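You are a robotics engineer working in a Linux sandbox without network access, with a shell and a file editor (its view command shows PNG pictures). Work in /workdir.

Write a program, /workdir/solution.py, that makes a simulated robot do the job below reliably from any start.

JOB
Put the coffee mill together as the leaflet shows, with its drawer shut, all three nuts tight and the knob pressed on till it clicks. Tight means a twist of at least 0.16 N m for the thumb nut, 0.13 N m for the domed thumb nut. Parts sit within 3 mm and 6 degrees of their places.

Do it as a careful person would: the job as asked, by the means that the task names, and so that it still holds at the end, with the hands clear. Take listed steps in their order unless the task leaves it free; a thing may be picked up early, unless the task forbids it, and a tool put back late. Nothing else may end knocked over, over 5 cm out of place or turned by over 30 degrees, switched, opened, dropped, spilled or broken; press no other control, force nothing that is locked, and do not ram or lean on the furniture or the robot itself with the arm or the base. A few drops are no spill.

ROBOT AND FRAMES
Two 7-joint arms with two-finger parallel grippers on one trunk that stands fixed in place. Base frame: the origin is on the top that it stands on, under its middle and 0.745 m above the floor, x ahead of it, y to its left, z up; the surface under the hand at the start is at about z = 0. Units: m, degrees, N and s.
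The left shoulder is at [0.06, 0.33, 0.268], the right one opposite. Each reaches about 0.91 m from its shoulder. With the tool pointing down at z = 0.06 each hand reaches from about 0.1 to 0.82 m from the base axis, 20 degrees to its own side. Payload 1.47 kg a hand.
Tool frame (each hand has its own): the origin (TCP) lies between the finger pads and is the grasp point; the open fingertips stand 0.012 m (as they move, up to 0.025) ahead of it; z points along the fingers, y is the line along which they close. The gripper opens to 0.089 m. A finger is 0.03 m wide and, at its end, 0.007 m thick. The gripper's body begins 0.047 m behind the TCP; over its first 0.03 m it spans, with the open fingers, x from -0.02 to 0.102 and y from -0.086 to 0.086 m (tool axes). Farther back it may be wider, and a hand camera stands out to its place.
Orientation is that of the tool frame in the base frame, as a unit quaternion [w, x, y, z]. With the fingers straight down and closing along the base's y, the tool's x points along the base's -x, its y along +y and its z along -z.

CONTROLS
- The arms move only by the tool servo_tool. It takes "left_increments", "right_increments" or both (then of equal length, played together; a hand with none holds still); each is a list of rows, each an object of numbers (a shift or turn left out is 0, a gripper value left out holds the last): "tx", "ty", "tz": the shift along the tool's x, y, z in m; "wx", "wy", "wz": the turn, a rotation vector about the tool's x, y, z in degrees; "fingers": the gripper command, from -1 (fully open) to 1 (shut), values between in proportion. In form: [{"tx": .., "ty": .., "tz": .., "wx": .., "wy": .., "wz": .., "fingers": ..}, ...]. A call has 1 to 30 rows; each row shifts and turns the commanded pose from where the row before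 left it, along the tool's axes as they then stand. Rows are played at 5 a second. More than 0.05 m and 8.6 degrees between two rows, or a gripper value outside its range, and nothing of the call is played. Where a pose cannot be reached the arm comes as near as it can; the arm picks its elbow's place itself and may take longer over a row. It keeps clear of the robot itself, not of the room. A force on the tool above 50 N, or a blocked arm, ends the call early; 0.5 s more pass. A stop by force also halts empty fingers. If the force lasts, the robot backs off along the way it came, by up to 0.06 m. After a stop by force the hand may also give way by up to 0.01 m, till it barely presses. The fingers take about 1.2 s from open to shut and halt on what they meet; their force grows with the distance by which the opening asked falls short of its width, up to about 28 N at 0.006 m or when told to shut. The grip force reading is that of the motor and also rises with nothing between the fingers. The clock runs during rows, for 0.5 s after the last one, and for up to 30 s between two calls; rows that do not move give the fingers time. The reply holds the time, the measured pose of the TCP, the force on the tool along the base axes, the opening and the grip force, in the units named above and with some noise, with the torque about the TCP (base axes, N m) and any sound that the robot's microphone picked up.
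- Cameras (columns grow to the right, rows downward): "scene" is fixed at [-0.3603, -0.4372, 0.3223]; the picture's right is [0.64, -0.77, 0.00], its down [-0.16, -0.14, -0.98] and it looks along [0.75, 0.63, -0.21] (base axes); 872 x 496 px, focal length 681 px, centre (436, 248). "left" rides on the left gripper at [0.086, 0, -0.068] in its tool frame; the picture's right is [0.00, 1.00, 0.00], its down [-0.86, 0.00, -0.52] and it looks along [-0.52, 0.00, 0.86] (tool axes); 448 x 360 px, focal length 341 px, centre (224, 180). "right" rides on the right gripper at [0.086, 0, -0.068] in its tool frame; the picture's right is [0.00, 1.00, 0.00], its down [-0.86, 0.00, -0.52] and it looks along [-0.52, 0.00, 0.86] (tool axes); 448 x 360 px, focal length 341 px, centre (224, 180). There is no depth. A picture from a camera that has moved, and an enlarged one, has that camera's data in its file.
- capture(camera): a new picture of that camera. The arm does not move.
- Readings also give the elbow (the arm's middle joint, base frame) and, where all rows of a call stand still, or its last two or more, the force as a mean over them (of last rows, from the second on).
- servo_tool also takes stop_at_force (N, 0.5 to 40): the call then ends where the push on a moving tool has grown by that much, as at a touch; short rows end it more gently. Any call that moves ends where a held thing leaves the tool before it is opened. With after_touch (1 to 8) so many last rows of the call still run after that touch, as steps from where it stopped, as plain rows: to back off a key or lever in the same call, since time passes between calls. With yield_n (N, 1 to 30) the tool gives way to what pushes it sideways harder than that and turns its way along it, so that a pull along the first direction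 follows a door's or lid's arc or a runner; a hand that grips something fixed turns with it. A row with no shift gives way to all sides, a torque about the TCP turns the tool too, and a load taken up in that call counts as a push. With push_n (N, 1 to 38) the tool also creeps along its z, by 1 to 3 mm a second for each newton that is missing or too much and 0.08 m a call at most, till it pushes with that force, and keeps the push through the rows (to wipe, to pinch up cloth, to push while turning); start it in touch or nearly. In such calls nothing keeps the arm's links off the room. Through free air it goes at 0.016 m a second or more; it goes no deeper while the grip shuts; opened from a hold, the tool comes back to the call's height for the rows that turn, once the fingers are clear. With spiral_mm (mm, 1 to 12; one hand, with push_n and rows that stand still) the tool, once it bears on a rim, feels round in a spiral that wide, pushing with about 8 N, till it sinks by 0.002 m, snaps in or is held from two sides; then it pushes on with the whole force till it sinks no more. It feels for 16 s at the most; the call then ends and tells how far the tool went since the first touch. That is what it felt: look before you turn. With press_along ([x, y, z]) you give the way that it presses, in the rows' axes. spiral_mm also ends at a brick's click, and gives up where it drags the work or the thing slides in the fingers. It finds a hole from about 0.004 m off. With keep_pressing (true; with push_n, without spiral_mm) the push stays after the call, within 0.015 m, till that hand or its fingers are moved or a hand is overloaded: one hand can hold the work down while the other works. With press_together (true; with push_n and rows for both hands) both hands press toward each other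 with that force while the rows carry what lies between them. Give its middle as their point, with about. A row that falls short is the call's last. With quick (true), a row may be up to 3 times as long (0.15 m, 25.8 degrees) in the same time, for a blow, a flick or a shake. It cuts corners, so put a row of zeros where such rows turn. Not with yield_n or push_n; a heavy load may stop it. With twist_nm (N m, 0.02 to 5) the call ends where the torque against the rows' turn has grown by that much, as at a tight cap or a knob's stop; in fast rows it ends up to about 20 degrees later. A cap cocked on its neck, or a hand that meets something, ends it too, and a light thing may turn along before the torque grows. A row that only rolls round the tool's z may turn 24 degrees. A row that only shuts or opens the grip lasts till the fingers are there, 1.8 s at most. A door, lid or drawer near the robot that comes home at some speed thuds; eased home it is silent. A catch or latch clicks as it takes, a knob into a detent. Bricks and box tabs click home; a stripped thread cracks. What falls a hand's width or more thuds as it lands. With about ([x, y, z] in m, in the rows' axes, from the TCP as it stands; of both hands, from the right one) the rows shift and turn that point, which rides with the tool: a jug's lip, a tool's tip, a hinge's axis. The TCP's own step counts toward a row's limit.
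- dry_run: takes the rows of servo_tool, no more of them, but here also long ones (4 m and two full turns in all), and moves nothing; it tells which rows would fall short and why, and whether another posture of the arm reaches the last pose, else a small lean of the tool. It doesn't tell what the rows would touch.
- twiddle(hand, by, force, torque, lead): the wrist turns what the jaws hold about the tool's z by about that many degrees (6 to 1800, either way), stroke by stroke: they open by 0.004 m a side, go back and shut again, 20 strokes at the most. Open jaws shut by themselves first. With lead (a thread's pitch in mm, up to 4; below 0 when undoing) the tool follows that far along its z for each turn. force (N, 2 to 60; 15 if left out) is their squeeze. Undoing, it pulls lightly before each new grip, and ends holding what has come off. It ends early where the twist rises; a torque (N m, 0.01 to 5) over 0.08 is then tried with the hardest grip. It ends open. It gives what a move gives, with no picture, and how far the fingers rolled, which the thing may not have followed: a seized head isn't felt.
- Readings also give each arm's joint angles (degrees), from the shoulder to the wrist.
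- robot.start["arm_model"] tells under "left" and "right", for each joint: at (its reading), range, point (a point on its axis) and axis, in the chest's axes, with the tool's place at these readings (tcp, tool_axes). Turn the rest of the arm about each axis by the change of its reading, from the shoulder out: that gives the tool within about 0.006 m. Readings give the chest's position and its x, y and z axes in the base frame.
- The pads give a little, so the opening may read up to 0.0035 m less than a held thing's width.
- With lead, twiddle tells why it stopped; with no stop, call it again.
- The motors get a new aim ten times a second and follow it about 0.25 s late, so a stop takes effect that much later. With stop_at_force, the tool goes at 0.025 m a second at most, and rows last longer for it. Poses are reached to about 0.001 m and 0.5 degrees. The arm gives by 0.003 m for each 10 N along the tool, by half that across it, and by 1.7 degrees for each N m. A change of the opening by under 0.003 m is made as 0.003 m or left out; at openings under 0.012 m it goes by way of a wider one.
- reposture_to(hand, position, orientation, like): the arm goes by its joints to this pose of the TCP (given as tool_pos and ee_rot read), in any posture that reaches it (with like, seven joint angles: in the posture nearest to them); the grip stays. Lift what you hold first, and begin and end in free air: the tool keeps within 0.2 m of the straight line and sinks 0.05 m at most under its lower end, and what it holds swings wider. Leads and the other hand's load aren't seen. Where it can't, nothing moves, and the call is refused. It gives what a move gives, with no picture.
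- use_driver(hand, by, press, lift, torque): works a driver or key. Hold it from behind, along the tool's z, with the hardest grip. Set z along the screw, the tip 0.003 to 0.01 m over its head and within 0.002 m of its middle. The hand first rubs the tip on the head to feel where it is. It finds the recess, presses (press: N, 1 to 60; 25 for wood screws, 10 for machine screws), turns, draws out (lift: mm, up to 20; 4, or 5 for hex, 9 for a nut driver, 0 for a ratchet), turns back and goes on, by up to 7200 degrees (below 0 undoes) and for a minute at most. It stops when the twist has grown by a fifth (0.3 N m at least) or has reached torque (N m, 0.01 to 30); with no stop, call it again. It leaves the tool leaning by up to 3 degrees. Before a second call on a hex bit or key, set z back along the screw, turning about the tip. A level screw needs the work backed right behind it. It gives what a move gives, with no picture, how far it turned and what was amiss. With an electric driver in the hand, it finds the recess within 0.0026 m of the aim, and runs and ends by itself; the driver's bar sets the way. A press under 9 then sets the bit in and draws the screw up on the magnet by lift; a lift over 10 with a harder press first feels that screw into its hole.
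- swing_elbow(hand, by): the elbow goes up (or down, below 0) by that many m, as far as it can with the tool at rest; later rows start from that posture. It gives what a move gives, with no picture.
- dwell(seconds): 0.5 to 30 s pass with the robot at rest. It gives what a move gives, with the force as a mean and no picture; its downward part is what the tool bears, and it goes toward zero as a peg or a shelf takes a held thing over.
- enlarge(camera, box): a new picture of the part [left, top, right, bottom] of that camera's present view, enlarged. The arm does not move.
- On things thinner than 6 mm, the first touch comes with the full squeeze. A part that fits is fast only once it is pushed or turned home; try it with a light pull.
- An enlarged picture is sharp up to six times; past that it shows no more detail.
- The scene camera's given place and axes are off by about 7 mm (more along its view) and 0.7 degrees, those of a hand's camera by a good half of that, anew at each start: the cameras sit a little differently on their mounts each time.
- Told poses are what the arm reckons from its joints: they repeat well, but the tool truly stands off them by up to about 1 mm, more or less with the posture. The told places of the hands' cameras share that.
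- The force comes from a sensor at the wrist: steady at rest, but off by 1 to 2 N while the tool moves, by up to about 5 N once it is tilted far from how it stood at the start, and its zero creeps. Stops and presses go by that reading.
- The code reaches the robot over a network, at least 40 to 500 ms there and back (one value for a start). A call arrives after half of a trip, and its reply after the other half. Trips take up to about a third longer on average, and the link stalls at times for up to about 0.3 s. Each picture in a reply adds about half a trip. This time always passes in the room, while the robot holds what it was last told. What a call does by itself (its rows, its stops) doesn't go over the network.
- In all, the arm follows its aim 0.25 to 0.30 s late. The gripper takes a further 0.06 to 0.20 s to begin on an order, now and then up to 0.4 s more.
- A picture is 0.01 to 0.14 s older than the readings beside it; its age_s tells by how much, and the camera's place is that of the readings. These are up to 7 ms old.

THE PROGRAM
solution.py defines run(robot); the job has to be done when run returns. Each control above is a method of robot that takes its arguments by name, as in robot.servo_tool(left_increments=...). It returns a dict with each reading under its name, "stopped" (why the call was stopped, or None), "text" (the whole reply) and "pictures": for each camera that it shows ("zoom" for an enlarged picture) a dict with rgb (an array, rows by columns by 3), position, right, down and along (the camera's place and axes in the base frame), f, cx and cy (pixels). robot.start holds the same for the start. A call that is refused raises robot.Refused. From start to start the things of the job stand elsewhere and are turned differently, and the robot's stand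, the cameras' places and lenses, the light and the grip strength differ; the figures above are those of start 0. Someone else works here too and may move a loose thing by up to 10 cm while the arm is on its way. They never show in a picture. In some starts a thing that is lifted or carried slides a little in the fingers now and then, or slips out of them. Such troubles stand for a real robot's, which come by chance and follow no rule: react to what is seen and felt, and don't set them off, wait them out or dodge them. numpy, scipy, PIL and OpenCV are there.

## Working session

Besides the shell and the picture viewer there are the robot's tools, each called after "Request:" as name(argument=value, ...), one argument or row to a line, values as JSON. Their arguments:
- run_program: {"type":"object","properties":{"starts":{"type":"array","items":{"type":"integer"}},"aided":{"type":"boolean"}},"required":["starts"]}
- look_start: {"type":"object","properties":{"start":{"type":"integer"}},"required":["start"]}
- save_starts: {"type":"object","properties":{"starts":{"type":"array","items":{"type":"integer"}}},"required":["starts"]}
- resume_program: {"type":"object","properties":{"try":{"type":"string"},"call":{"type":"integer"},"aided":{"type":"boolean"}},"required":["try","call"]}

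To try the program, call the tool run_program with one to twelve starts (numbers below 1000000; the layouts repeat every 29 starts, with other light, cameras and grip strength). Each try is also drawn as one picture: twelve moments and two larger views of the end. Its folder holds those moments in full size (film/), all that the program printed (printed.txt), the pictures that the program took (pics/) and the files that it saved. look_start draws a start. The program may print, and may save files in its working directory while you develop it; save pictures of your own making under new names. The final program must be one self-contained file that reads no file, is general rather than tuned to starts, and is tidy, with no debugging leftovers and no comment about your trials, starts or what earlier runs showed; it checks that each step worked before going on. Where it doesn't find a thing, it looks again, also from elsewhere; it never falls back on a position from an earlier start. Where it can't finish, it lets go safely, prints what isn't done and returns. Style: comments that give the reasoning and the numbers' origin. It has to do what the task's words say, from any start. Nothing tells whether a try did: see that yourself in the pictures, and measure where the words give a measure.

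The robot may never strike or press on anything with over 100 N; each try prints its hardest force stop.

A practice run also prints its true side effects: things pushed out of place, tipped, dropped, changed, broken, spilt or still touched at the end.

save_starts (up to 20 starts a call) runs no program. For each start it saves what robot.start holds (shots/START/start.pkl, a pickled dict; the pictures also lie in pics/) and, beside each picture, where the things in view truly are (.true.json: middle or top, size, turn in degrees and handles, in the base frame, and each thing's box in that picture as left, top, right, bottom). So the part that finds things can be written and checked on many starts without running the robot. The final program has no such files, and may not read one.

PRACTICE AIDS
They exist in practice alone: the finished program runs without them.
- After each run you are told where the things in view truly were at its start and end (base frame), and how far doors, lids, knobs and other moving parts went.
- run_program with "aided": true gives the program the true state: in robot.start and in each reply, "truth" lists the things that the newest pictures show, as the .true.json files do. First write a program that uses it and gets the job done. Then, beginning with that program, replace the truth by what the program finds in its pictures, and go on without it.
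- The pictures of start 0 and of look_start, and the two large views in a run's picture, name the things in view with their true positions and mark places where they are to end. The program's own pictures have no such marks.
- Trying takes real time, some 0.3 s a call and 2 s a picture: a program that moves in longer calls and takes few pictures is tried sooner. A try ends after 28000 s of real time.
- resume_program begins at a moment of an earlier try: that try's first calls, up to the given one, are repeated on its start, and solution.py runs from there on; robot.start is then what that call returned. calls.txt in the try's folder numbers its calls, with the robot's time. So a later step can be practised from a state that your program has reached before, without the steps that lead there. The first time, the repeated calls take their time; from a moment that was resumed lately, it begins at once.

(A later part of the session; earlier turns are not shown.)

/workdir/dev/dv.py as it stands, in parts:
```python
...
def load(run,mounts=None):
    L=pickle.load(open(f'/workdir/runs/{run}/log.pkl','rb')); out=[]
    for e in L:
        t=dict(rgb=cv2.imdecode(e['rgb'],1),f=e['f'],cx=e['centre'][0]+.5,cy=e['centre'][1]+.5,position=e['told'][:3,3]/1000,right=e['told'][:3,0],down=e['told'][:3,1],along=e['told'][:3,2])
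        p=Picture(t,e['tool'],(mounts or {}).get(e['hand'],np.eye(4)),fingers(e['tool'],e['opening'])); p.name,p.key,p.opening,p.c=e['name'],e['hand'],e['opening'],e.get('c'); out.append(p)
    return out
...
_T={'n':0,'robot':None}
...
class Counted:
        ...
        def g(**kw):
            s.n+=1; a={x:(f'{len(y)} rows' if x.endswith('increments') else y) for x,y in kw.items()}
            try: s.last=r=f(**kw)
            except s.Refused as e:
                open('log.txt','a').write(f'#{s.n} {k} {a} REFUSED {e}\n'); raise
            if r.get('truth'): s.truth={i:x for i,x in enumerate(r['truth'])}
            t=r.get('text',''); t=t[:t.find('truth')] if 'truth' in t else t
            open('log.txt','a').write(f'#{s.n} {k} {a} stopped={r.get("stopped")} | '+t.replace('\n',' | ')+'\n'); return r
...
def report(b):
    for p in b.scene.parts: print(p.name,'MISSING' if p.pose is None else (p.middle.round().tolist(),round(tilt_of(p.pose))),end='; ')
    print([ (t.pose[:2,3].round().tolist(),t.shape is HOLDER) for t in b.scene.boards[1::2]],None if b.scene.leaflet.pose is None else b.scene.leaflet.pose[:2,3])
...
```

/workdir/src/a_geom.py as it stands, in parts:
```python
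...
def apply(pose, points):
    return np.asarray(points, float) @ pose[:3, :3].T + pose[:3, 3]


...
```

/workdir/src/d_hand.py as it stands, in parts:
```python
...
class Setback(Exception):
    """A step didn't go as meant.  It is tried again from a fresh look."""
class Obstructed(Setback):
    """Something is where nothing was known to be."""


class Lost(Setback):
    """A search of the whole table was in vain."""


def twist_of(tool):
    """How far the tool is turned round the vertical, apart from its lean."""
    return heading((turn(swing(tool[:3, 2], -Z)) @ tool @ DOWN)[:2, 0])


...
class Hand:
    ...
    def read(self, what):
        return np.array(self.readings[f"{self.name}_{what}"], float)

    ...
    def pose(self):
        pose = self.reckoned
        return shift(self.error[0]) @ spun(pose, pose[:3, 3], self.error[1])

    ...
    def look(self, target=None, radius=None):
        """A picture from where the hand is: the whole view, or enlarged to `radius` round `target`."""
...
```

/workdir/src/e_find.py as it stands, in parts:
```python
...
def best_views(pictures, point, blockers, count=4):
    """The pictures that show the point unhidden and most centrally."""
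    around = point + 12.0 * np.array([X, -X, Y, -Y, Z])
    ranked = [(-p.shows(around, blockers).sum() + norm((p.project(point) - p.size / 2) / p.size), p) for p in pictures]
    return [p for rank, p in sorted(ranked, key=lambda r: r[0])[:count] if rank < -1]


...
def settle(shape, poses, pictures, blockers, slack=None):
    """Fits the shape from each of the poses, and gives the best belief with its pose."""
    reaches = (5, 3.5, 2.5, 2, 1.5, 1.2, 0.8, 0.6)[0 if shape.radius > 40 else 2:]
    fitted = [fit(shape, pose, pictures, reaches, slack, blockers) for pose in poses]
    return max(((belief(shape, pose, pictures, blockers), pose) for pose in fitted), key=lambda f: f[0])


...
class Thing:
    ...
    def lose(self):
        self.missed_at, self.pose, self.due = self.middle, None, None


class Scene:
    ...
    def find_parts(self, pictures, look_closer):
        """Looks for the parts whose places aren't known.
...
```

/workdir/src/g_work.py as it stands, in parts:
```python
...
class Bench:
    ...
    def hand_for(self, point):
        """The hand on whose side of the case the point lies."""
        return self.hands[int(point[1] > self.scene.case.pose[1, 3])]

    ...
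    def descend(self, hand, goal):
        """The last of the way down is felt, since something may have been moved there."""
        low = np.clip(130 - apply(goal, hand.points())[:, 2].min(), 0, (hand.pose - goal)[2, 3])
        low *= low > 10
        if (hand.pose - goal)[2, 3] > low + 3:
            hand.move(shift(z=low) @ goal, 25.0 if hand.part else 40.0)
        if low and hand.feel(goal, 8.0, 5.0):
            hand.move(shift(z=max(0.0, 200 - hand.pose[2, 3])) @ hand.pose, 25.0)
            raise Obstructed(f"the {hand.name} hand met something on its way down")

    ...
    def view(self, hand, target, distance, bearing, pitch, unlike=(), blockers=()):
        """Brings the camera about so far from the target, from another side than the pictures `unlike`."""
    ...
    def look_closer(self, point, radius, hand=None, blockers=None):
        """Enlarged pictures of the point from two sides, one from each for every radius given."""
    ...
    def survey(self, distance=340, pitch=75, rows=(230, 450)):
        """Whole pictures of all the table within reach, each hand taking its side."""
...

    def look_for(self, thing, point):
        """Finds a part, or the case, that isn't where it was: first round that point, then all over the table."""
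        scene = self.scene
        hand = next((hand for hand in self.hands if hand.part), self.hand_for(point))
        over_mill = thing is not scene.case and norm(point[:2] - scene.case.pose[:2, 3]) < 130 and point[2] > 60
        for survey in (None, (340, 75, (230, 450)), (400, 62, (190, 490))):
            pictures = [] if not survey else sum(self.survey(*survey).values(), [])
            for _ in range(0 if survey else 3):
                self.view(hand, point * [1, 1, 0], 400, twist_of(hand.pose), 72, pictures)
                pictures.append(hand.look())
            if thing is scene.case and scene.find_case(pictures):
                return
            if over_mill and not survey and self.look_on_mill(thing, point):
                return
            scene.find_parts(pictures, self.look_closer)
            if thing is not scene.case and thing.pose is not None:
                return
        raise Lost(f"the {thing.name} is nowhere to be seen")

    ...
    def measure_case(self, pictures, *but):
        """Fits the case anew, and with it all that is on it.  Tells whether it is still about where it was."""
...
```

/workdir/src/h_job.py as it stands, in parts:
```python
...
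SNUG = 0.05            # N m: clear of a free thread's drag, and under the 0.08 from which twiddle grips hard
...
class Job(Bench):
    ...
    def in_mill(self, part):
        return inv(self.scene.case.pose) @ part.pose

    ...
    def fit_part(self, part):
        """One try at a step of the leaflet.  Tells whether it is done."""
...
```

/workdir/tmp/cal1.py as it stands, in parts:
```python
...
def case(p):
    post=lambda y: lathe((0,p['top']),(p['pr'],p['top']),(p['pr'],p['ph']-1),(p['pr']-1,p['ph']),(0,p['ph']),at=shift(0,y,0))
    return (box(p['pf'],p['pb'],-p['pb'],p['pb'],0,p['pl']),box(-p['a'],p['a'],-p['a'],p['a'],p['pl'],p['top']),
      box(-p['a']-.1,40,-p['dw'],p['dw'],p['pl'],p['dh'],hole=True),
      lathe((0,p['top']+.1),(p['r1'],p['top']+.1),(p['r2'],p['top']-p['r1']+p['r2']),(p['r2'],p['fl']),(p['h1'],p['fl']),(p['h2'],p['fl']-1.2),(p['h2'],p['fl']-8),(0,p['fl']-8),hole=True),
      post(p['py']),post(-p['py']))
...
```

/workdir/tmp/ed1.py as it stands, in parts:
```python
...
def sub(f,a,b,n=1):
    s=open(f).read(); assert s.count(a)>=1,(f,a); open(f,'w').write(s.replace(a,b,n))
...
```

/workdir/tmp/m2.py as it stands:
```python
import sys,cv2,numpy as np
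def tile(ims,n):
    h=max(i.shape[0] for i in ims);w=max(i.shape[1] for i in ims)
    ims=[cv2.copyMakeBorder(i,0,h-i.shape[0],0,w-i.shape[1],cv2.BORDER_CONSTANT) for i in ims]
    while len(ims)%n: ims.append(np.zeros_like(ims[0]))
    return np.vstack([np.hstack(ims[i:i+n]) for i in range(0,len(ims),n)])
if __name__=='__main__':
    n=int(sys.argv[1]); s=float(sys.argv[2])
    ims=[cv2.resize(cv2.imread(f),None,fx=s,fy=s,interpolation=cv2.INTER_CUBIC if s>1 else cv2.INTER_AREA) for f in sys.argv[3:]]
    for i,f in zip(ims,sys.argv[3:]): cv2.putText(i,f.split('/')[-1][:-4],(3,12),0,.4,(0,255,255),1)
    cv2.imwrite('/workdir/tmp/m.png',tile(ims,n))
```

```bash
cd /workdir && sed -n 1,260p src/h_job.py
```

```text
# ---------------------------------------------------------------------------------------------
# The job.
# ---------------------------------------------------------------------------------------------
CRANK_HEADING = -90.0  # in the mill's frame: along the bridge, to the right as seen from the drawer
TRIES = 12             # for each part; setting it down to take it anew counts as one
SNUG = 0.05            # N m: clear of a free thread's drag, and under the 0.08 from which twiddle grips hard
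TIGHT = {NUT: 0.22, DOME: 0.19}  # N m: 0.06 over what is asked, for the sensor's drift
PITCH = {NUT: 1.0, DOME: 0.8}    # M6 and M5


class Job(Bench):
    def __init__(self, robot):
        super().__init__(robot)
        (self.drawer, self.spindle, _, self.hopper, self.bridge, *self.nuts, _, _, _,
         self.crank, self.dome, self.knob) = self.scene.parts
        self.finishes = {DRAWER: self.shut_drawer, NUT: self.tighten_nuts, DOME: self.tighten_dome, KNOB: self.press_knob}

    def in_mill(self, part):
        return inv(self.scene.case.pose) @ part.pose

    def squared(self, part):
        """The mill's axes at the origin of a round part, in that part's frame."""
        return turn(-rotvec(self.in_mill(part)))

    def crank_at(self, to):
        """The crank's pose when it lies level on the spindle with that heading in the mill's frame."""
        return self.spindle.pose @ self.squared(self.spindle) @ shift(z=89.6) @ turn(Z, to)

    def seat_for(self, part):
        """The heights follow from the parts' sizes.  Each way begins clear above all that the part goes over."""
        case, shape = self.scene.case, part.shape
        taken = [other.due for other in self.scene.mill[1:] if other.shape is shape]

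        def lowered(base, places, high, low, rest=0.0, beside=()):
            return Seat(base, places, [(0, 0, high), (0, 0, low)], rest, beside)

        if shape is DRAWER:
            # It is let go while the fingers on its sides are still clear of the case.
            return Seat(case, [shift(-CASE_HALF - 48.5, 0, PLINTH_TOP)], [(-53, 0, 20), (-53, 0, 1.2), (0, 0, 1.2)])
        if shape is SPINDLE:
            return lowered(case, any_way_round(shift(z=52.6)), 45, 17)
        if shape is RING:
            return lowered(case, any_way_round(shift(z=66.3)), 108, 28)
        if shape is HOPPER:
            return lowered(case, any_way_round(shift(z=CASE_TOP)), 95, 18)
        if shape is BRIDGE:
            return lowered(case, [shift(z=122) @ turn(Z, spin) for spin in (0, 180)], 55, 23)
        if shape is NUT:
            posts = [y for y in (-POST_Y, POST_Y) if not any(y * due[1, 3] > 0 for due in taken)]
            return lowered(case, [place for y in posts for place in any_way_round(shift(0, y, 130))], 38, 10, 6.0)
        if shape is LID:
            # It has 1 mm of play toward the bridge and 1.3 mm in the hopper's rim, so it goes midway.
            sides = [spin for spin in (0, 180) if not any(turn(Z, spin)[0, 0] * due[0, 0] > 0 for due in taken)]
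            bridge = self.in_mill(self.bridge)
            midway = self.squared(self.hopper) @ shift((bridge - self.in_mill(self.hopper))[0, 3] / 2, 0, 34.8)
            places = [midway @ turn(Z, wrap(heading(bridge[:, 0]), 180) + spin) for spin in sides]
            return lowered(self.hopper, places, 45, 19, beside=[self.bridge])
        if shape is WHEEL:
            return lowered(self.spindle, any_way_round(shift(z=77.4)), 50, 38)
        if shape is CRANK:
            # A loose crank sags, unless it lies along the bridge, where a thumb nut bears it.
            to = min((CRANK_HEADING, -CRANK_HEADING), key=lambda to: self.holder_for(to)[0] + 4 * (to != CRANK_HEADING))
            return lowered(self.spindle, [inv(self.spindle.pose) @ self.crank_at(to)], 38, 26)
        if shape is DOME:
            return lowered(self.spindle, any_way_round(shift(z=100.6)), 28, 10, 6.0)
        return lowered(self.crank, any_way_round(shift(CRANK_ARM, 0, 11)), 33, 11, 5.0)

    # ---- bringing a part to its seat ----

    def keep_off(self):
        """Nothing is set down where the drawer has yet to pass."""
        if self.drawer.due is not None:
            return []
        seat = self.seat_for(self.drawer)
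        return [(DRAWER, seat.pose(0, step)) for step in seat.way]

    def carry(self, part, seat, plan):
        hand = plan.hand
        if not hand.part:
            self.pick(part, plan)
        try:
            self.hover(hand, seat, plan.index)
        except Setback:
            part.failures.append((hand, (seat.pose(plan.index) if hand.part else plan.start) @ plan.grip))
            raise
        if seat.beside:
            seat.places = self.seat_for(part).places
        (self.slide_in if len(seat.way) > 2 else self.lower)(hand, seat, plan.index)
        self.let_go(hand)
        part.failures = []

    def bring(self, part):
        """Puts the part on the mill, or else does what makes that possible next time."""
        if part is self.crank and part.middle[2] < CASE_TOP and not any(hand.part for hand in self.hands):
            self.set_square()
        seat = self.seat_for(part)
        # An awkward grip, or one that keeps failing, is worse than setting the part down to take it anew.
        plan = len(part.failures) < 3 and best_plan(self.scene, self.hands, part, seat, 6.0)
        if not plan and not part.shifted:
            aside, moving = self.resting_plan(part, self.keep_off())
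            if moving and self.is_clear(part, seat):
                trace("setting down", aside.pose(moving.index)[:3, 3], tilt_of(aside.pose(moving.index)))
                self.carry(part, aside, moving)
                part.shifted = tilt_of(part.pose) < 20
                return
        plan = plan or best_plan(self.scene, self.hands, part, seat)
        if not plan:
            return self.make_room(part, seat)
        trace("to seat", part.name, round(plan.cost, 1), "tilt", round(angle((seat.pose(plan.index) @ plan.grip)[:3, 2], -Z)))
        part.shifted = False
        self.carry(part, seat, plan)
        part.due = inv(self.scene.case.pose) @ seat.base.pose @ seat.places[plan.index]

    def in_the_way(self, part, seat):
        sweep = seat.sweep(0, part.shape.skin[:700], 8) + 50 * Z
        loose = [other for other in self.scene.parts if other.pose is not None and other.due is None and other is not part]
        return [other for other in loose if gap(sweep, [(other.shape, shift(z=50) @ other.pose)]) < 18]

    def is_clear(self, part, seat):
        return not self.in_the_way(part, seat)

    def make_room(self, part, seat):
        """Sets aside what lies in the way to the seat, or else the part's nearest neighbour."""
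        loose = [other for other in self.scene.parts if other.pose is not None and other.due is None and other is not part]
        near = sorted((o for o in loose if norm(o.middle - part.middle) < 130), key=lambda o: norm(o.middle - part.middle))
        held = [hand.part for hand in self.hands if hand.part]
        for other in held or self.in_the_way(part, seat) + near:
            aside, moving = self.resting_plan(other, self.keep_off() + [(part.shape, part.pose)] * (other is not part))
            if moving:
                trace("making room", other.name, aside.pose(moving.index)[:3, 3])
                return self.carry(other, aside, moving)
        part.lose()
        raise Setback(f"no way was found to handle the {part.name}")

    def slide_in(self, hand, seat, index):
        """The drawer has 1.5 mm of headroom, so its height is found by setting its end on the plinth."""
        before, inward = seat.pose(index, seat.way[1]) @ inv(hand.hold), seat.base.pose[:3, 0]
        hand.align(shift(z=5) @ before)
        hand.feel(shift(z=-5) @ before, 2.5, 1.0)
        trace("plinth", (hand.pose - before)[:3, 3], hand.read("wrist_force"))
        start = shift(z=hand.pose[2, 3] + 1.0 - before[2, 3]) @ before
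        end = shift(-seat.way[1][0, 3] * inward) @ start
        hand.align(start)
        hand.feel(end, 4.0)
        trace("slid", (hand.pose - end)[:3, 3], hand.read("wrist_force"))
        if (end - hand.pose)[:3, 3] @ inward > 8:
            hand.part.failures.append((hand, end))
            hand.move(start, 5.0)
            raise Setback("the drawer doesn't go in")
        hand.feel(shift(z=-4) @ hand.pose, 2.5, 1.0)

    def measure_square(self):
        """How far the spindle has to be turned for its square to lie along the bridge."""
        spindle, blockers = self.spindle, self.scene.blockers(self.spindle)
        pictures = self.look_closer(apply(spindle.pose, SQUARE.middle), 14, blockers=blockers)
        poses = [fit(SQUARE, spindle.pose @ turn(Z, spin), pictures, (2, 1.2, 0.8, 0.5, 0.3, 0.2), (2, 2, 2, 0.1, 0.1, 20), blockers)
                 for spin in range(0, 90, 10)]
        sure, pose = max(((agreement(SQUARE, pose, pictures, blockers, 0.2), pose) for pose in poses), key=lambda f: f[0])
        trace("square", (pose - spindle.pose)[:3, 3], [(round(heading(p[:, 0]) % 90), round(agreement(SQUARE, p, pictures, blockers, 0.2), 2)) for p in poses], show=(pictures, [(SQUARE, pose)]))
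        if sure < 0.4:
            self.look_at_mill(self.hand_for(spindle.middle), spindle.middle, 60)
            raise Setback("the spindle's square wasn't made out")
        spindle.pose = pose
        return wrap(-heading(self.in_mill(spindle)[:, 0]), 90)

    def set_square(self):
        """The crank has 10 degrees of play on the square, so half of that is near enough."""
        for _ in range(3):
            by = self.measure_square()
            if abs(by) < 5:
                return
            grip = self.spindle.pose @ shift(z=93) @ DOWN @ shift(z=-tip_ahead(6.6))
            tools = [grip @ turn(Z, spin) for spin in (0, 90, 180, 270)]
            hand, (above, tool, _) = self.begin([[t @ shift(z=-30), t, t @ turn(Z, -by)] for t in tools], 20, [self.spindle])
            hand.align(above)
            hand.feel(tool, 5.0, 5.0)
            hand.align(tool)
            hand.open_to(0)
            hand.move(hand.pose @ turn(Z, -by))
            hand.open_to(20)
            hand.move(hand.pose @ shift(z=-STAND_OFF), step=12.0)
            self.spindle.pose = self.spindle.pose @ turn(Z, by)
        raise Setback("the spindle's square doesn't stay as it is turned")

    # ---- work with an empty hand ----

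    def best_way(self, ways, opening, touched, hands=None, also=()):
        """Of several ways (lists of tool poses) for an empty hand the best, as its cost, the hand and the way."""
        solids, points = self.scene.solids(*touched) + list(also), hull(round(opening))
        options = [(max(map(hand.strain, way)), hand, way) for way in ways for hand in hands or self.hands]
        best = (np.inf, None, None)
        for cost, hand, way in sorted(options, key=lambda option: option[0]):
            if cost < best[0]:
                sweep = np.vstack([apply(p, points) for a, b in zip(way, way[1:]) for p in between(a, b, 10)])
                cost += tightness(gap(sweep, solids, 5))
                if cost < best[0] and all(hand.plain_posture(pose) is not None for pose in way):
                    best = cost, hand, way
        return best

    def begin(self, ways, opening, touched, hands=None):
        """Brings a hand to the start of the best of the ways."""
        _, hand, way = self.best_way(ways, opening, touched, hands)
        if not hand:
            raise Setback(f"no hand can get at the {touched[0].name}")
        if not hands:
            self.park(self.other(hand))
        hand.open_to(opening)
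        self.travel(hand, way[0])
        return hand, way

    def shut_drawer(self, drawer):
        """Pushes on the drawer's knob with the edge of the shut fingers."""
        case = self.scene.case
        drawer.due = shift(-CASE_HALF, 0, PLINTH_TOP)
        out, inward = -CASE_HALF - (inv(case.pose) @ drawer.pose)[0, 3], case.pose[:3, 0]
        knob = case.pose @ drawer.due @ shift(-23.8, 0, 21.4)
        ways = []
        for lean, spin in itertools.product((0, -15, -30), (0, 180)):
            tool = knob @ turn(Y, lean) @ shift(-16) @ turn(Z, spin) @ DOWN @ shift(z=(-3 if lean else 8) - tip_ahead(0))
            ways.append([shift(along * inward) @ tool for along in (-out - 10, 2.0)])
        hand, (_, end) = self.begin(ways, 0, [drawer])
        hand.feel(end, 10.0)
        trace("pushed", hand.name, hand.pose[:3, 3] - end[:3, 3], hand.read("wrist_force"))
        drawer.pose = shift(min(0.0, (hand.pose - end)[:3, 3] @ inward + 2.0) * inward) @ case.pose @ drawer.due
        hand.move(shift(-8 * inward) @ hand.pose, step=8.0)
        hand.move(shift(-10 * inward + 70 * Z) @ hand.pose)
        hand.open_to(FULL_OPEN)
        return None

    def turning_ways(self, nut):
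        """The fingers come down to the foot of the knurl, and turn by up to 120 degrees either way."""
        site = nut.sites[0]
        grip = shift(nut.pose[:3, 3]) @ site.pose @ shift(z=site.band / 2 + (1.0 if nut.shape is NUT else -1.5) - tip_ahead(site.width))
        return [[tool @ shift(z=-STAND_OFF), tool, tool @ turn(Z, 120), tool, tool @ turn(Z, -120)] for tool in any_way_round(grip)]

    def screw_down(self, nut, torque, hands=None):
        """Turns the nut till the twist has risen to that torque."""
        pitch = PITCH[nut.shape]
        hand, way = self.begin(self.turning_ways(nut), nut.sites[0].width + 13, [nut], hands)
        pictures, = self.look_sideways(hand, [(nut.middle, 22)])
        sure, pose = self.measure(nut, pictures, (3, 3, 3, 4, 4, 0.01))
        trace("before turning", round(sure, 2), (inv(self.scene.case.pose @ nut.due) @ pose)[:3, 3], round(tilt_of(pose), 1), show=(pictures, [(nut.shape, pose)]))
        if sure < 0.4 or norm((pose - nut.pose)[:2, 3]) > 3 or tilt_of(pose) > 12:
            hand.move(hand.pose @ shift(z=-20))
            self.inspect(nut)
            raise Setback(f"the {nut.name} isn't where it was")
        tool = shift(apply(pose, nut.shape.middle) - nut.middle) @ way[1]
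        nut.pose = pose
        hand.move(tool @ shift(z=-STAND_OFF), step=15.0)
        hand.feel(tool, 5.0, 5.0)
        turns, sunk, stopped = (self.in_mill(nut) - nut.due)[2, 3] / pitch + 2.5, 0.0, ""
        while turns > 0 and "torque asked" not in stopped:
            # The hand drifts by a few tenths of a mm in each turn, so it is set right after every second one.
            hand.align(shift(z=-sunk) @ tool)
            reply = hand.call("twiddle", hand=hand.name, by=720.0, lead=pitch, torque=torque)
            stopped, sunk = reply["stopped"] or "", (tool - hand.pose)[2, 3]
            turns -= 1 if stopped else 2
            trace("twiddle", reply["stopped"], (hand.pose - tool)[:3, 3], round(hand.roll(hand.pose)), hand.opening, hand.read("wrist_force"), [l for l in reply["text"].split("truth")[0].split("\n") if l.startswith(("fingers", "strokes", "sound"))], truth_of(nut.name))
        nut.pose = shift(z=-min(sunk, (self.in_mill(nut) - nut.due)[2, 3])) @ nut.pose
        hand.move(hand.pose @ shift(z=-STAND_OFF), step=12.0)
```

```bash
cd /workdir && sed -n 260,480p src/h_job.py; cat dev/dv.py dev/full.py dev/build.py
```

```text
        hand.move(hand.pose @ shift(z=-STAND_OFF), step=12.0)
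        if "torque asked" not in stopped:
            raise Setback(f"the {nut.name} didn't get tight")
        return hand

    def tighten_nuts(self, nut):
        """A nut that is tightened alone tips the bridge up, so the first is only run down till the second is tight."""
        first, second = self.nuts
        if nut is first:
            return self.screw_down(nut, SNUG)
        self.inspect(second, self.screw_down(second, TIGHT[NUT]))
        hand = self.screw_down(first, TIGHT[NUT])
        self.inspect(first, hand)
        return hand

    def measure_crank(self):
        """The heading of the crank on the mill.  It may have been turned any way."""
        blockers = self.scene.blockers(self.crank, self.knob if self.knob.due is not None else None)
        pictures = self.look_closer(self.crank_at(0)[:3, 3], 92, blockers=[])
        self.measure_case(pictures, self.crank, self.knob)
        poses = sorted((self.crank_at(to) for to in range(0, 360, 3)),
                       key=lambda pose: -scan(CRANK, pose, np.zeros((1, 3)), pictures, 2.0, blockers)[0])
        sure, pose = settle(CRANK, poses[:4], pictures, blockers, (3, 3, 3, 4, 4, 6))
        trace("crank", round(sure, 2), heading((inv(self.scene.case.pose) @ pose)[:, 0]), tilt_of(pose), truth_of("crank"), show=(pictures, [(CRANK, pose)]))
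        if sure < 0.35:
            raise Setback("the crank wasn't made out")
        self.crank.pose = pose
        if self.knob.due is not None:
            self.knob.pose = pose @ shift(CRANK_ARM, 0, 11)
        return heading(self.in_mill(self.crank)[:, 0])

    def point_crank(self):
        """Turns the crank to its heading with the fingers loosely astride its arm."""
        for _ in range(4):
            by = wrap(CRANK_HEADING - self.measure_crank())
            if abs(by) < 2.5:
                return
            ways = []
            for spin, total in itertools.product((0, 180), (by, by - np.copysign(360, by))):
                # The fingers have 1.2 mm of play each side, which is 1.2 degrees at their outer edges.
                arc = np.linspace(0, total + np.copysign(1.2, total), int(abs(total) / 8) + 2)
                fork = shift(41, 0, 4.5) @ turn(Z, spin) @ DOWN @ shift(z=-tip_ahead(14))
                tools = [self.crank_at(CRANK_HEADING - by + t) @ fork for t in arc]
                ways.append([tools[0] @ shift(z=-STAND_OFF), *tools])
            hand, way = self.begin(ways, 20, [self.crank, self.knob])
            hand.align(way[0])
            hand.feel(way[1], 5.0, 5.0)
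            hand.open_to(14)
            hand.servo(rows_along([hand.pose, *way[1:]]) + [{}, {}], stop_at_force=8.0)
            hand.open_to(20)
            hand.move(hand.pose @ shift(z=-STAND_OFF), step=12.0)
        raise Setback("the crank doesn't stay as it is turned")

    def holder_for(self, to):
        """The cost, the hand, its way and its opening for stopping the crank when that has this heading.

        The fingers stand astride the crank's end or, shut, in its way.  They lean far over, so that
        the other hand has room to turn.
        """
        dome = Thing("", DOME, self.crank_at(to) @ shift(z=11), self.dome.sites)
        turning, options = self.turning_ways(dome), [(np.inf, None, None, 0)]
        swept = [(PALM, way[1]) for way in turning[::2]]
        for hand in self.hands:
            strain, turner, way = self.best_way(turning, 34, [self.dome, self.crank], [self.other(hand)])
            if not turner:
                continue
            other_arm = KDTree(turner.joints.bones(turner.plain_posture(way[0])))

            def arms_apart(tool):
                angles = hand.plain_posture(tool) if hand.strain(tool) < np.inf else None
                return angles is not None and other_arm.query(hand.joints.bones(angles))[0].min() > 155

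            for bearings, depth, opening in (((0, -15, 15), 9, 18.5), ((-90, -70, -110), -10, 0)):
                tools = [self.crank_at(to) @ shift(CRANK_ARM, 0, 7) @ turn(Z, bearing) @ turn(Y, lean) @ turn(Z, spin) @ DOWN
                         @ shift(z=depth - tip_ahead(opening)) for bearing in bearings for lean in (55, 66, 78) for spin in (0, 180)]
                ways = [[tool @ shift(z=-30), tool] for tool in filter(arms_apart, tools)]
                cost, _, way = self.best_way(ways, opening, [self.crank], [hand], swept)
                options.append((strain + cost, hand, way, opening))
        return min(options, key=lambda option: option[0])

    def tighten_dome(self, dome):
        """The spindle would turn along with the nut, so the other hand stops the crank."""
        cost, holder, way, opening = self.holder_for(self.measure_crank())
        if cost == np.inf:
            raise Setback("no hand can hold the crank")
        trace("holding", cost, holder.name, opening)
        self.park(self.other(holder))
        holder.open_to(opening and opening + 7)
        self.travel(holder, way[0])
        try:
            holder.align(way[0])
            holder.feel(way[1], 5.0, 5.0)
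            holder.open_to(opening)
            hand = self.screw_down(dome, TIGHT[DOME], [self.other(holder)])
        finally:
            holder.open_to(opening and opening + 7)
            holder.move(holder.pose @ shift(z=-50), step=12.0)
            self.park(holder)
        return hand

    def press_knob(self, knob):
        """Presses with the shut fingers, harder and harder, till it clicks."""
        top = shift(knob.pose[:3, 3]) @ shift(z=KNOB.high[2]) @ DOWN @ shift(z=PAD_END - tip_ahead(0))
        hand, (_, end) = self.begin([[tool @ shift(z=-15), tool @ shift(z=4)] for tool in any_way_round(top)], 0, [knob])
        hand.feel(end, 3.0, 2.0)
        trace("on knob", (hand.pose - top)[:3, 3], truth_of("knob"))
        for force in (12.0, 22.0, 30.0, 38.0):
            reply = hand.servo([{}] * 10, push_n=force)
            trace("pressed", force, reply["stopped"], (hand.pose - top)[:3, 3], hand.read("wrist_force"), [l for l in reply["text"].split("truth")[0].split("\n") if not l.startswith(("left", "right", "chest"))], truth_of("knob"))
            clicked = "click" in reply["text"]
            if clicked:
                break
        hand.move(end @ shift(z=-STAND_OFF), step=8.0)
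        hand.open_to(FULL_OPEN)
        knob.pose = self.crank.pose @ shift(CRANK_ARM, 0, 11)
        if not clicked:
            raise Setback("the knob didn't click")
        return hand

    # ---- checking ----

    def misfit(self, part):
        """How far the part is from its place: the shift of its middle in the mill's frame, and the angle."""
        pose, due, middle = self.in_mill(part), part.due, part.shape.middle
        if part in (self.crank, self.knob):
            due = turn(Z, heading(apply(pose, middle)) - heading(apply(due, middle))) @ due
        return apply(pose, middle) - apply(due, middle), apart(pose, due)[1] if part.shape.period else tilt_of(pose)

    def inspect(self, part, hand=None):
        """Makes sure by pictures that the part sits in its place.  Before it is taken off, a second look is taken."""
        radius = part.shape.radius + 10
        for near in ([True] if hand else []) + [False]:
            if near:
                pictures = self.look_at_mill(hand, part.middle, radius)
            else:
                point = apply(part.pose, (-10, 0, 25)) if part is self.drawer else part.middle
                both = self.look_closer(point, (radius, 130), hand, self.scene.blockers(part))
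                self.measure_case(both[1::2])
                pictures = both[::2]
            sure, part.pose = self.measure(part, pictures, (3, 3, 3, 4, 4, 4))
            off, turned = self.misfit(part)
            trace("inspect", part.name, round(sure, 2), off, round(turned, 1), truth_of(part.name), show=(pictures, [(part.shape, part.pose)]))
            # A crank sags till its nut is tight.
            if sure > 0.4 and norm(off) < 2.5 + (part is self.crank) and turned < 4.5:
                return
        if sure <= 0.4:
            part.lose()
        elif part.shape not in self.finishes or norm(off[1:] if part is self.drawer else off[:2]) > 3:
            part.due = None
        raise Setback(f"the {part.name} doesn't sit right")

    def fit_part(self, part):
        """One try at a step of the leaflet.  Tells whether it is done."""
        if part.pose is None:
            self.look_for(part, self.scene.case.middle if part.missed_at is None else part.missed_at)
        if part.due is None:
            self.bring(part)
        if part.due is None:
            return False
        hand = min(self.hands, key=lambda hand: norm(hand.pose[:3, 3] - part.middle))
        self.inspect(part, self.finishes[part.shape](part) if part.shape in self.finishes else hand)
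        if part in (self.dome, self.knob):
            self.point_crank()
        return True

    def assemble(self):
        """Takes the steps in order.  If a part has come off again, it goes back to that step."""
        tries = collections.Counter()
        while todo := [part for part in self.scene.parts if not part.done]:
            part = todo[0]
            tries[part] += 1
            if tries[part] > TRIES:
                return
            try:
                part.done = self.fit_part(part)
                checkpoint(self, part)
            except (Setback, self.hands[0].robot.Refused) as setback:
                print(f"Trying again, as {setback}.")
                tries[part] += 4 * isinstance(setback, Lost)
            for part in self.scene.parts:
                part.done &= part.due is not None

    def stand_clear(self):
        """Sets down what is still held, and takes both hands out of the way."""
        for hand in sorted(self.hands, key=lambda hand: hand.pose[2, 3], reverse=True):
            for step in (self.set_aside, self.put_down, self.park):
                with contextlib.suppress(Setback, hand.robot.Refused):
                    if hand.part or step == self.park:
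                        step(hand)

    def set_aside(self, hand):
        aside, moving = self.resting_plan(hand.part, [])
        if moving:
            self.carry(hand.part, aside, moving)

    def put_down(self, hand):
        hand.feel(shift(z=-lowest(hand.part.shape, hand.part.pose) - 3) @ hand.pose, 4.0, 5.0)
        self.let_go(hand)


def run(robot):
    job = Job(robot)
    for _ in range(3):
        try:
            job.get_bearings()
        except (Setback, robot.Refused) as setback:
            print(f"Looking again, as {setback}.")
        else:
            checkpoint(job, None)
            job.assemble()
            break
    job.stand_clear()
    left = [part.name for part in job.scene.parts if not part.done]
    print("Not fitted: " + ", ".join(left) + "." if left else "The mill is put together.")
"""dev helpers: loads src pieces into one namespace"""
import glob,pickle,sys,json,time,os
_ns=globals()
for _f in sorted(glob.glob('/workdir/src/*.py')):
    exec(compile(open(_f).read(),_f,'exec'),_ns)
sys.path.insert(0,'/workdir/tmp')
from m2 import tile
np.set_printoptions(precision=2,suppress=True,linewidth=170)
def toolpose(s,h):
    q=s[h+'_ee_rot']; T=shift(np.array(s[h+'_tool_pos'])*1000); T[:3,:3]=Rotation.from_quat([*q[1:],q[0]]).as_matrix(); return T
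def overlay(pic,items,k=2,flip=True,most=900,gain=1.0,crop=None):
    im=cv2.resize(np.clip(pic.rgb[:,:,::-1]*gain,0,255).astype(np.uint8),None,fx=k,fy=k,interpolation=cv2.INTER_CUBIC)
    for sh,po in items:
        _,px,_=outline(sh,po,pic,most)
        for u,v in px: 
            a,b=int(round((u+.5)*k-.5)),int(round((v+.5)*k-.5))
            im[b,a]=(0,255,0)
            if k>1.4: im[b,a-1]=(0,255,0)
    if crop is not None:
        c=pic.project(crop[0])*k; r=int(crop[1]*pic.scale(crop[0])*k)
        im=cv2.resize(cv2.getRectSubPix(im,(2*r,2*r),(float(c[0]),float(c[1]))),(crop[2],crop[2]),interpolation=cv2.INTER_AREA)
    return im[::-1,::-1].copy() if flip else im
def show(ims,n,f='/workdir/tmp/m.png'): cv2.imwrite(f,tile(list(ims),n))
def label(im,t):
    for i,l in enumerate(str(t).split('\n')): cv2.putText(im,l,(3,13+14*i),0,.42,(0,255,255),1)
    return im
from scipy.spatial import cKDTree
def shapefit(make,P,groups,free=None,reaches=(3,2,1.2,.8,.6,.5,.4),mounts=None,slack=(10,10,10,20,20,20),cell=.5,most=700,verbose=True,psig=3):
    """groups: list of [pose, pictures, (slack)]; mounts: dict key->4x4 to be refined (pictures have .key)"""
    P=dict(P); free=list(P) if free is None else free; keys=list(mounts or {})
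    ng=len(groups); n=len(free)+6*ng+6*len(keys)
    firsts=[g[0].copy() for g in groups]
    for reach in reaches:
        S=Shape(*make(P),cell=cell)
        L0=np.concatenate([p.lines() for p in make(P)])
        cnt=np.ceil(norm(L0[:,1]-L0[:,0],axis=1)/(2.5*cell)).astype(int); sh=np.concatenate([(np.arange(k)+.5)/k for k in cnt])[:,None]
        def dense(L): L=np.repeat(L,cnt,0); return L[:,0]+sh*(L[:,1]-L[:,0])
        D0=dense(L0); tree=cKDTree(D0); dD=[]
        for k in free:
            L1=np.concatenate([p.lines() for p in make({**P,k:P[k]+.001})]); dD.append((dense(L1)-D0)/.001)
        R,O,W=[],[],[]
        prior=np.zeros(n); pull=np.zeros(n); prior[:len(free)]=1/psig**2
        for gi,g in enumerate(groups):
            pose,pics=g[:2]; mid=apply(pose,S.middle); o=len(free)+6*gi
            prior[o:o+6]=1/np.array(g[2] if len(g)>2 else slack,float)**2
            pull[o:o+6]=prior[o:o+6]*np.r_[apply(firsts[gi],S.middle)-mid,rotvec(firsts[gi]@inv(pose))]
            for p in pics:
                x,d,off,c=match(S,pose,p,reach,most)
                if not len(x): continue
                r=np.zeros((len(x),n)); idx=tree.query(apply(inv(pose),x))[1]
                for j in range(len(free)): r[:,j]=((dD[j][idx]@pose[:3,:3].T)*d).sum(1)
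                r[:,o:o+6]=motion_rows(x,d,mid)
                if keys:
                    m=len(free)+6*ng+6*keys.index(p.key); A=p.pose[:3,:3]
                    r[:,m:m+6]=-motion_rows((x-p.eye)@A,d@A,np.zeros(3))
                R.append(r);O.append(off);W.append(c)
        prior[len(free)+6*ng:]=np.tile([1/25]*3+[1]*3,len(keys))
        R,O,W=map(np.concatenate,(R,O,W))
        st=solve(R,O,W/(2*reach)**2,np.diag(prior),pull,.4*reach)
        for j,k in enumerate(free): P[k]+=st[j]
        for gi,g in enumerate(groups):
            s=st[len(free)+6*gi:][:6]; g[0]=shift(s[:3])@spun(g[0],apply(g[0],S.middle),s[3:])
        for ki,k in enumerate(keys):
            s=st[len(free)+6*ng+6*ki:][:6]; mounts[k]=mounts[k]@shift(s[:3])@turn(s[3:])
        if keys:
            for g in groups:
                for p in g[1]: p.set_mount(mounts[p.key])
    if verbose:
        print({k:round(float(v),2) for k,v in P.items()}); e=np.abs(O-R@st)
        print('median resid',np.median(e[W>.5]).round(3),'clear',W.mean().round(2))
        for g in groups: print(' pose',g[0][:3,3],rotvec(g[0]))
        for k in keys: print(' mount',k,mounts[k][:3,3],rotvec(mounts[k]))
    return P,Shape(*make(P),cell=cell)

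def load(run,mounts=None):
    L=pickle.load(open(f'/workdir/runs/{run}/log.pkl','rb')); out=[]
    for e in L:
        t=dict(rgb=cv2.imdecode(e['rgb'],1),f=e['f'],cx=e['centre'][0]+.5,cy=e['centre'][1]+.5,position=e['told'][:3,3]/1000,right=e['told'][:3,0],down=e['told'][:3,1],along=e['told'][:3,2])
        p=Picture(t,e['tool'],(mounts or {}).get(e['hand'],np.eye(4)),fingers(e['tool'],e['opening'])); p.name,p.key,p.opening,p.c=e['name'],e['hand'],e['opening'],e.get('c'); out.append(p)
    return out
def truth(s):
    T={}
    for f in glob.glob(f'/workdir/shots/{s%29}/pics/*.true.json'):
        for t in json.load(open(f))['things']: T[t['name'],tuple(t['centre'])]=t
    return list(T.values())
RUNS=sorted(d.split('/')[-2] for d in glob.glob('/workdir/runs/009*/log.pkl')+glob.glob('/workdir/runs/010*/log.pkl'))
NAMES={'grounds drawer':DRAWER,'burr spindle':SPINDLE,'burr ring':RING,'copper hopper':HOPPER,'bridge bar':BRIDGE,'half lid':LID,'notched wheel':WHEEL,'mill crank':CRANK,'thumb nut':NUT,'crank knob':KNOB,'domed thumb nut':DOME}
def tilt(T): return angle(T[:3,2],Z)
_T={'n':0,'robot':None}
def trace(*a,show=None):
    rb=_T['robot']; tag=''
    if show is not None and rb is not None:
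        _T['n']+=1; tag=f"[v{_T['n']}]"
        ims=[overlay(p,show[1],1,most=350) for p in show[0]]; cv2.imwrite(f"v{_T['n']}.jpg",tile(ims,len(ims)))
    print(f"#{rb.n}" if rb else '',*[round(float(x),2) if isinstance(x,(float,np.floating)) else np.round(x,1) if isinstance(x,np.ndarray) else x for x in a],tag,flush=True)
class Counted:
    def __init__(s,robot,n=0): s._r=robot; s.n=n; s.start=robot.start; s.Refused=robot.Refused; _T['robot']=s; s.last=s.truth=None
    def __getattr__(s,k):
        f=getattr(s._r,k)
        def g(**kw):
            s.n+=1; a={x:(f'{len(y)} rows' if x.endswith('increments') else y) for x,y in kw.items()}
            try: s.last=r=f(**kw)
            except s.Refused as e:
                open('log.txt','a').write(f'#{s.n} {k} {a} REFUSED {e}\n'); raise
            if r.get('truth'): s.truth={i:x for i,x in enumerate(r['truth'])}
            t=r.get('text',''); t=t[:t.find('truth')] if 'truth' in t else t
            open('log.txt','a').write(f'#{s.n} {k} {a} stopped={r.get("stopped")} | '+t.replace('\n',' | ')+'\n'); return r
        return g
def save(b,name):
    sc=b.scene; kind=lambda t:[k for k in('BOARD','HOLDER','BATTENS') if _ns[k] is t.shape][0]
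    st=dict(done=[p.done for p in sc.parts],arm_model=_T['robot'].start['arm_model'],wide={k:_T['robot'].start['pictures'][k] for k in('left','right')},parts=[(p.pose,p.due) for p in sc.parts],case=sc.case.pose,leaflet=sc.leaflet.pose,boards=[(kind(t),t.pose) for t in sc.boards],bare=sc.bare,cloth=getattr(sc,'cloth',None),
      hands=[{k:(sc.parts.index(v) if k=='part' and v else v) for k,v in vars(h).items() if k not in('robot','readings','joints')} for h in b.hands],readings={k:v for k,v in b.hands[0].readings.items() if k!='pictures'})
    b.hands[0].servo([{}]); n=_T['robot'].n
    pickle.dump(st,open(f'state_{name}.pkl','wb')); print(f'=== saved {name} at call {n}  t={b.hands[0].readings["t"]} cpu={time.process_time():.0f}',flush=True)
def restore(robot,path,cls,start):
    st=pickle.load(open(path,'rb')); s0=pickle.load(open(f'/workdir/shots/{start%29}/start.pkl','rb'))
    robot.start={**s0,**st['readings'],**{k:v for k,v in robot.start.items() if k!='pictures' and v is not None}}; robot.start['pictures']=st.get('wide') or s0['pictures']
    if 'arm_model' in st: robot.start['arm_model']=st['arm_model']
    b=cls(robot); sc=b.scene
    for p,d in zip(sc.parts,st.get('done',())): p.done=d
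    for p,(T,f) in zip(sc.parts,st['parts']): p.pose,p.due=T,(None if f is False else f)
    sc.case.pose,sc.leaflet.pose,sc.bare=st['case'],st['leaflet'],st['bare']; sc.boards=[Thing(k,_ns[k],T) for k,T in st['boards']]
    if st.get('cloth') is not None: sc.cloth=st['cloth']
    for h,d in zip(b.hands,st['hands']):
        vars(h).update(d); h.part=sc.parts[d['part']] if d['part'] is not None else None
    return b
def report(b):
    for p in b.scene.parts: print(p.name,'MISSING' if p.pose is None else (p.middle.round().tolist(),round(tilt_of(p.pose))),end='; ')
    print([ (t.pose[:2,3].round().tolist(),t.shape is HOLDER) for t in b.scene.boards[1::2]],None if b.scene.leaflet.pose is None else b.scene.leaflet.pose[:2,3])
def runpic(f,mount=np.eye(4),opening=FULL_OPEN,wood=None):
    j=json.load(open(f[:-4]+'.json')); j['rgb']=cv2.imread(f)[:,:,::-1].copy()
    p=Picture(j,None,mount,(),wood); p.tool=p.told@inv(CAMERA); p.blockers=fingers(p.tool,opening); p.file=f; return p
def runsurvey(run,state='found'):
    st=pickle.load(open(f'/workdir/runs/{run}/state_{state}.pkl','rb')); P=[]
    for h in st['hands']:
        P+=[runpic(f,h['mount'],wood=h['wood']) for f in sorted(glob.glob(f'/workdir/runs/{run}/pics/*_{h["name"]}.png'))[1:9]]
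    return P,st
def logpics(run):
    """pictures of a run with call number, hand and opening, matched to log.txt"""
    d=glob.glob(f'/workdir/runs/{run}*')[0]; import re
    files=[f for f in sorted(glob.glob(d+'/pics/*.png'),key=lambda f:int(os.path.basename(f).split('_')[0])) if not os.path.basename(f).startswith('000')]
    ev=[]; op={'left':FULL_OPEN,'right':FULL_OPEN}
    for l in open(d+'/log.txt'):
        for h in op:
            m=re.search(h+r'_gripper_width: ([-0-9.]+)',l)
            if m: op[h]=float(np.clip(1000*float(m.group(1)),0,FULL_OPEN))
        m=re.match(r"#(\d+) (capture|enlarge) \{'camera': '(\w+)'",l)
        if m and 'REFUSED' not in l: ev.append((int(m.group(1)),m.group(3),op.get(m.group(3))))
    return {n:(f,h,o) for (n,h,o),f in zip(ev,files[-len(ev):])}
def getpics(run,calls,st):
    L=logpics(run); H={h['name']:h for h in st['hands']}; out=[]
    for n in calls:
        if n in L:
            f,h,o=L[n]; p=runpic(f,H[h]['mount'],o,H[h]['wood']); p.key=h; p.n=n; p.f0=p.f; out.append(p)
    return out

def truth_of(name):
    rb=_T['robot']; out=[]
    for t in (getattr(rb,'truth',None) or {}).values():
        if name.split()[-1] in t['name'] or 'case' in t['name']: out.append((t['name'].split()[-1],[round(1000*x) for x in t['centre']],t.get('yaw',t.get('turn'))))
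    return out

def checkpoint(b,part):
    if _T['robot'] is None: return
    import resource
    if part is None: report(b)
    if part is None or part.done:
        save(b,'found' if part is None else f's{b.scene.parts.index(part)}'); print('real',round(time.time()-_T.setdefault('t0',time.time())),'MB',resource.getrusage(0).ru_maxrss//1024,flush=True)
_T['t0']=time.time()
import os; os.environ['OMP_NUM_THREADS']=os.environ['OPENBLAS_NUM_THREADS']='1'
import sys; sys.path.insert(0,'/workdir/dev')
import dv
dv.cv2.setNumThreads(1)
def run(robot):
    dv.run(dv.Counted(robot)); print('real',round(dv.time.time()-dv._T['t0']))
"""concatenates src into one file, without dev hooks"""
import glob,ast,sys,re
out=[]
for f in sorted(glob.glob('/workdir/src/*.py')):
    s=open(f).read(); lines=s.split('\n'); drop=set()
    for node in ast.walk(ast.parse(s)):
        if isinstance(node,ast.Expr) and isinstance(node.value,ast.Call) and getattr(node.value.func,'id','') in('trace','checkpoint'):
            drop|=set(range(node.lineno-1,node.end_lineno))
    out.append('\n'.join(l for i,l in enumerate(lines) if i not in drop).strip('\n'))
s='\n\n\n'.join(out)+'\n'; ast.parse(s)
open(sys.argv[1] if len(sys.argv)>1 else '/workdir/solution.py','w').write(s); print(len(s.split('\n')),'lines')
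```

```bash
cd /workdir && cat tmp/ed1.py | head -30; python3 - <<'E'
import re
s=open('dev/dv.py').read()
s=s.replace("""        def g(**kw):
            s.n+=1;""","""        def g(**kw):
            if time.time()-_T['t0']>_T.get('limit',4500): raise Abort('real time')
            s.n+=1;""")
s=s.replace("class Counted:","""class Abort(BaseException): pass
def print(*a,**k):
    import builtins
    builtins.print(*a,**{**k,'flush':True})
    if a and isinstance(a[0],str) and a[0].startswith(('Trying again','Looking again')) and _T['robot'] is not None:
        _T['setbacks']=_T.get('setbacks',0)+1; _T['row']=_T.get('row',0)+1
        if _T['setbacks']>_T.get('most',14) or _T['row']>_T.get('inrow',5): raise Abort('setbacks')
class Counted:""")
s=s.replace("""    if part is None or part.done:
""","""    if part is None or part.done:
        _T['row']=0
""")
s=s.replace("""flush=True)
_T['t0']=time.time()""","""flush=True)
        if _T.get('until','')==(part.name if part else 'found'): raise Abort('as planned')
_T['t0']=time.time()""")
open('dev/dv.py','w').write(s)
open('dev/full.py','w').write('''import os; os.environ['OMP_NUM_THREADS']=os.environ['OPENBLAS_NUM_THREADS']='1'
import sys,json; sys.path.insert(0,'/workdir/dev')
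import dv
dv.cv2.setNumThreads(1)
def run(robot):
    cfg=json.load(open('/workdir/dev/cfg.json')); start=os.getcwd().split('start')[-1]
    dv._T.update({**cfg['all'],**cfg.get(start,{})})
    try: dv.run(dv.Counted(robot))
    except dv.Abort as e: print('ABORT',e)
    print('real',round(dv.time.time()-dv._T['t0']),'cpu',round(dv.time.process_time()))
''')
E
cp dev/full.py solution.py; echo '{"all":{"until":"found","limit":1200}}' > dev/cfg.json; tail -12 dev/dv.py; grep -c . runs/025_start7/log.txt; grep -c "capture\|enlarge" runs/025_start7/log.txt; grep "saved\|real" runs/025_start7/printed.txt
```

```text
import re
def sub(f,a,b,n=1):
    s=open(f).read(); assert s.count(a)>=1,(f,a); open(f,'w').write(s.replace(a,b,n))
def between(f,a,b,new):
    s=open(f).read(); i=s.index(a); j=s.index(b,i) if b else len(s); open(f,'w').write(s[:i]+new+s[j:])
        if name.split()[-1] in t['name'] or 'case' in t['name']: out.append((t['name'].split()[-1],[round(1000*x) for x in t['centre']],t.get('yaw',t.get('turn'))))
    return out

def checkpoint(b,part):
    if _T['robot'] is None: return
    import resource
    if part is None: report(b)
    if part is None or part.done:
        _T['row']=0
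        save(b,'found' if part is None else f's{b.scene.parts.index(part)}'); print('real',round(time.time()-_T.setdefault('t0',time.time())),'MB',resource.getrusage(0).ru_maxrss//1024,flush=True)
        if _T.get('until','')==(part.name if part else 'found'): raise Abort('as planned')
_T['t0']=time.time()
1255
324
=== saved found at call 164  t=243.1 cpu=37
real 249 MB 402
=== saved s0 at call 228  t=336.1 cpu=39
real 343 MB 402
=== saved s1 at call 357  t=496.2 cpu=45
real 491 MB 402
=== saved s2 at call 423  t=583.0 cpu=51
real 585 MB 402
=== saved s3 at call 583  t=796.7 cpu=65
real 823 MB 402
=== saved s4 at call 646  t=872.1 cpu=67
real 916 MB 402
=== saved s5 at call 763  t=1222.2 cpu=75
real 1587 MB 402
=== saved s6 at call 917  t=1577.4 cpu=83
real 2182 MB 402
=== saved s7 at call 979  t=1655.5 cpu=87
real 2288 MB 402
=== saved s8 at call 1150  t=1863.5 cpu=91
real 2704 MB 402
real 2935
```

```bash
cd /workdir && python3 - <<'E'
import sys; sys.path.insert(0,'tmp')
from ed1 import *
sub('dev/dv.py',"    if part is None: report(b)\n","""    if part is None:
        report(b)
        for p in b.scene.parts:
            if p.name in _T.get('skip',()): p.__class__=Skipped
""")
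sub('dev/dv.py',"def checkpoint(b,part):","""class Skipped(Thing):
    done=property(lambda s:True,lambda s,v:None)
def checkpoint(b,part):""")
f='src/h_job.py'
sub(f,'''        """Turns the nut till the twist has risen to that torque."""''','''        """Turns the nut till the twist has risen to that torque.  If that is SNUG, it stops just short of its seat."""''')
sub(f,"""        turns, sunk, stopped = (self.in_mill(nut) - nut.due)[2, 3] / pitch + 2.5, 0.0, ""
        while turns > 0 and "torque asked" not in stopped:""","""        turns = (self.in_mill(nut) - nut.due)[2, 3] / pitch + (2.5 if torque > SNUG else -0.6)
        sunk, stopped = 0.0, ""
        while turns > 0.1 and "torque asked" not in stopped:""")
sub(f,"by=720.0, lead=pitch","by=360.0 * min(turns, 2), lead=pitch")
sub(f,"""        if "torque asked" not in stopped:
            raise Setback(f"the {nut.name} didn't get tight")""","""        if torque > SNUG and "torque asked" not in stopped:
            raise Setback(f"the {nut.name} didn't get tight")""")
sub(f,"""                tries[part] += 4 * isinstance(setback, Lost)
""","""                tries[part] += 4 * isinstance(setback, Lost)
                doubt = setback.point if isinstance(setback, Obstructed) else None
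""")
sub(f,"""        tries = collections.Counter()
""","""        tries, doubt = collections.Counter(), None
""")
sub(f,"""            try:
                part.done = self.fit_part(part)
""","""            try:
                if doubt is not None:
                    point, doubt = doubt, None
                    self.take_stock(point)
                part.done = self.fit_part(part)
""")
f='src/d_hand.py'
sub(f,'''    """Something is where nothing was known to be."""
''','''    """Something is where nothing was known to be."""

    def __init__(self, point):
        super().__init__("a hand met something on its way down")
        self.point = point
''')
f='src/g_work.py'
sub(f,'''raise Obstructed(f"the {hand.name} hand met something on its way down")''','raise Obstructed(goal[:3, 3])')
sub(f,'''    def look_for(self, thing, point):''','''    def look_round(self, point):
        """Whole pictures of the table round that point, from three sides."""
        hand, pictures = next((hand for hand in self.hands if hand.part), self.hand_for(point)), []
        for _ in range(3):
            self.view(hand, point * [1, 1, 0], 400, twist_of(hand.pose), 72, pictures)
            pictures.append(hand.look())
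        return pictures

    def take_stock(self, point):
        """Checks the places of the case and the loose parts near that point, and finds those that have been moved."""
        scene, pictures = self.scene, self.look_round(point)
        if norm(scene.case.pose[:2, 3] - point[:2]) < 260:
            top = apply(scene.case.pose, CASE_TOP * Z)
            if not self.measure_case(self.look_closer(top, 110, self.carrier(), [])):
                self.look_for(scene.case, top)
        for part in scene.parts:
            if part.pose is None or part.due is not None or any(hand.part is part for hand in self.hands):
                continue
            blockers = scene.blockers(part)
            views = best_views(pictures, part.middle, blockers)
            if views and settle(part.shape, [part.pose], views, blockers, (2, 2, 2, 3, 3, 3))[0] < 0.35:
                part.lose()
        scene.find_parts(pictures, self.look_closer)

    def look_for(self, thing, point):''')
sub(f,'''        hand = next((hand for hand in self.hands if hand.part), self.hand_for(point))
        over_mill''','''        over_mill''')
sub(f,'''            pictures = [] if not survey else sum(self.survey(*survey).values(), [])
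            for _ in range(0 if survey else 3):
                self.view(hand, point * [1, 1, 0], 400, twist_of(hand.pose), 72, pictures)
                pictures.append(hand.look())
''','''            pictures = sum(self.survey(*survey).values(), []) if survey else self.look_round(point)
''')
sub(f,"hand, pictures = next((hand for hand in self.hands if hand.part), self.hand_for(point)), []","hand, pictures = self.hand_for(point), []")
sub(f,"self.look_closer(top, 110, self.carrier(), [])","self.look_closer(top, 110, blockers=[])")
E
sed -n '/def hand_for/,/def round_about/p' src/g_work.py
```

```text
    def hand_for(self, point):
        """The hand on whose side of the case the point lies."""
        return self.hands[int(point[1] > self.scene.case.pose[1, 3])]

    def round_about(self, hand, *but):
```

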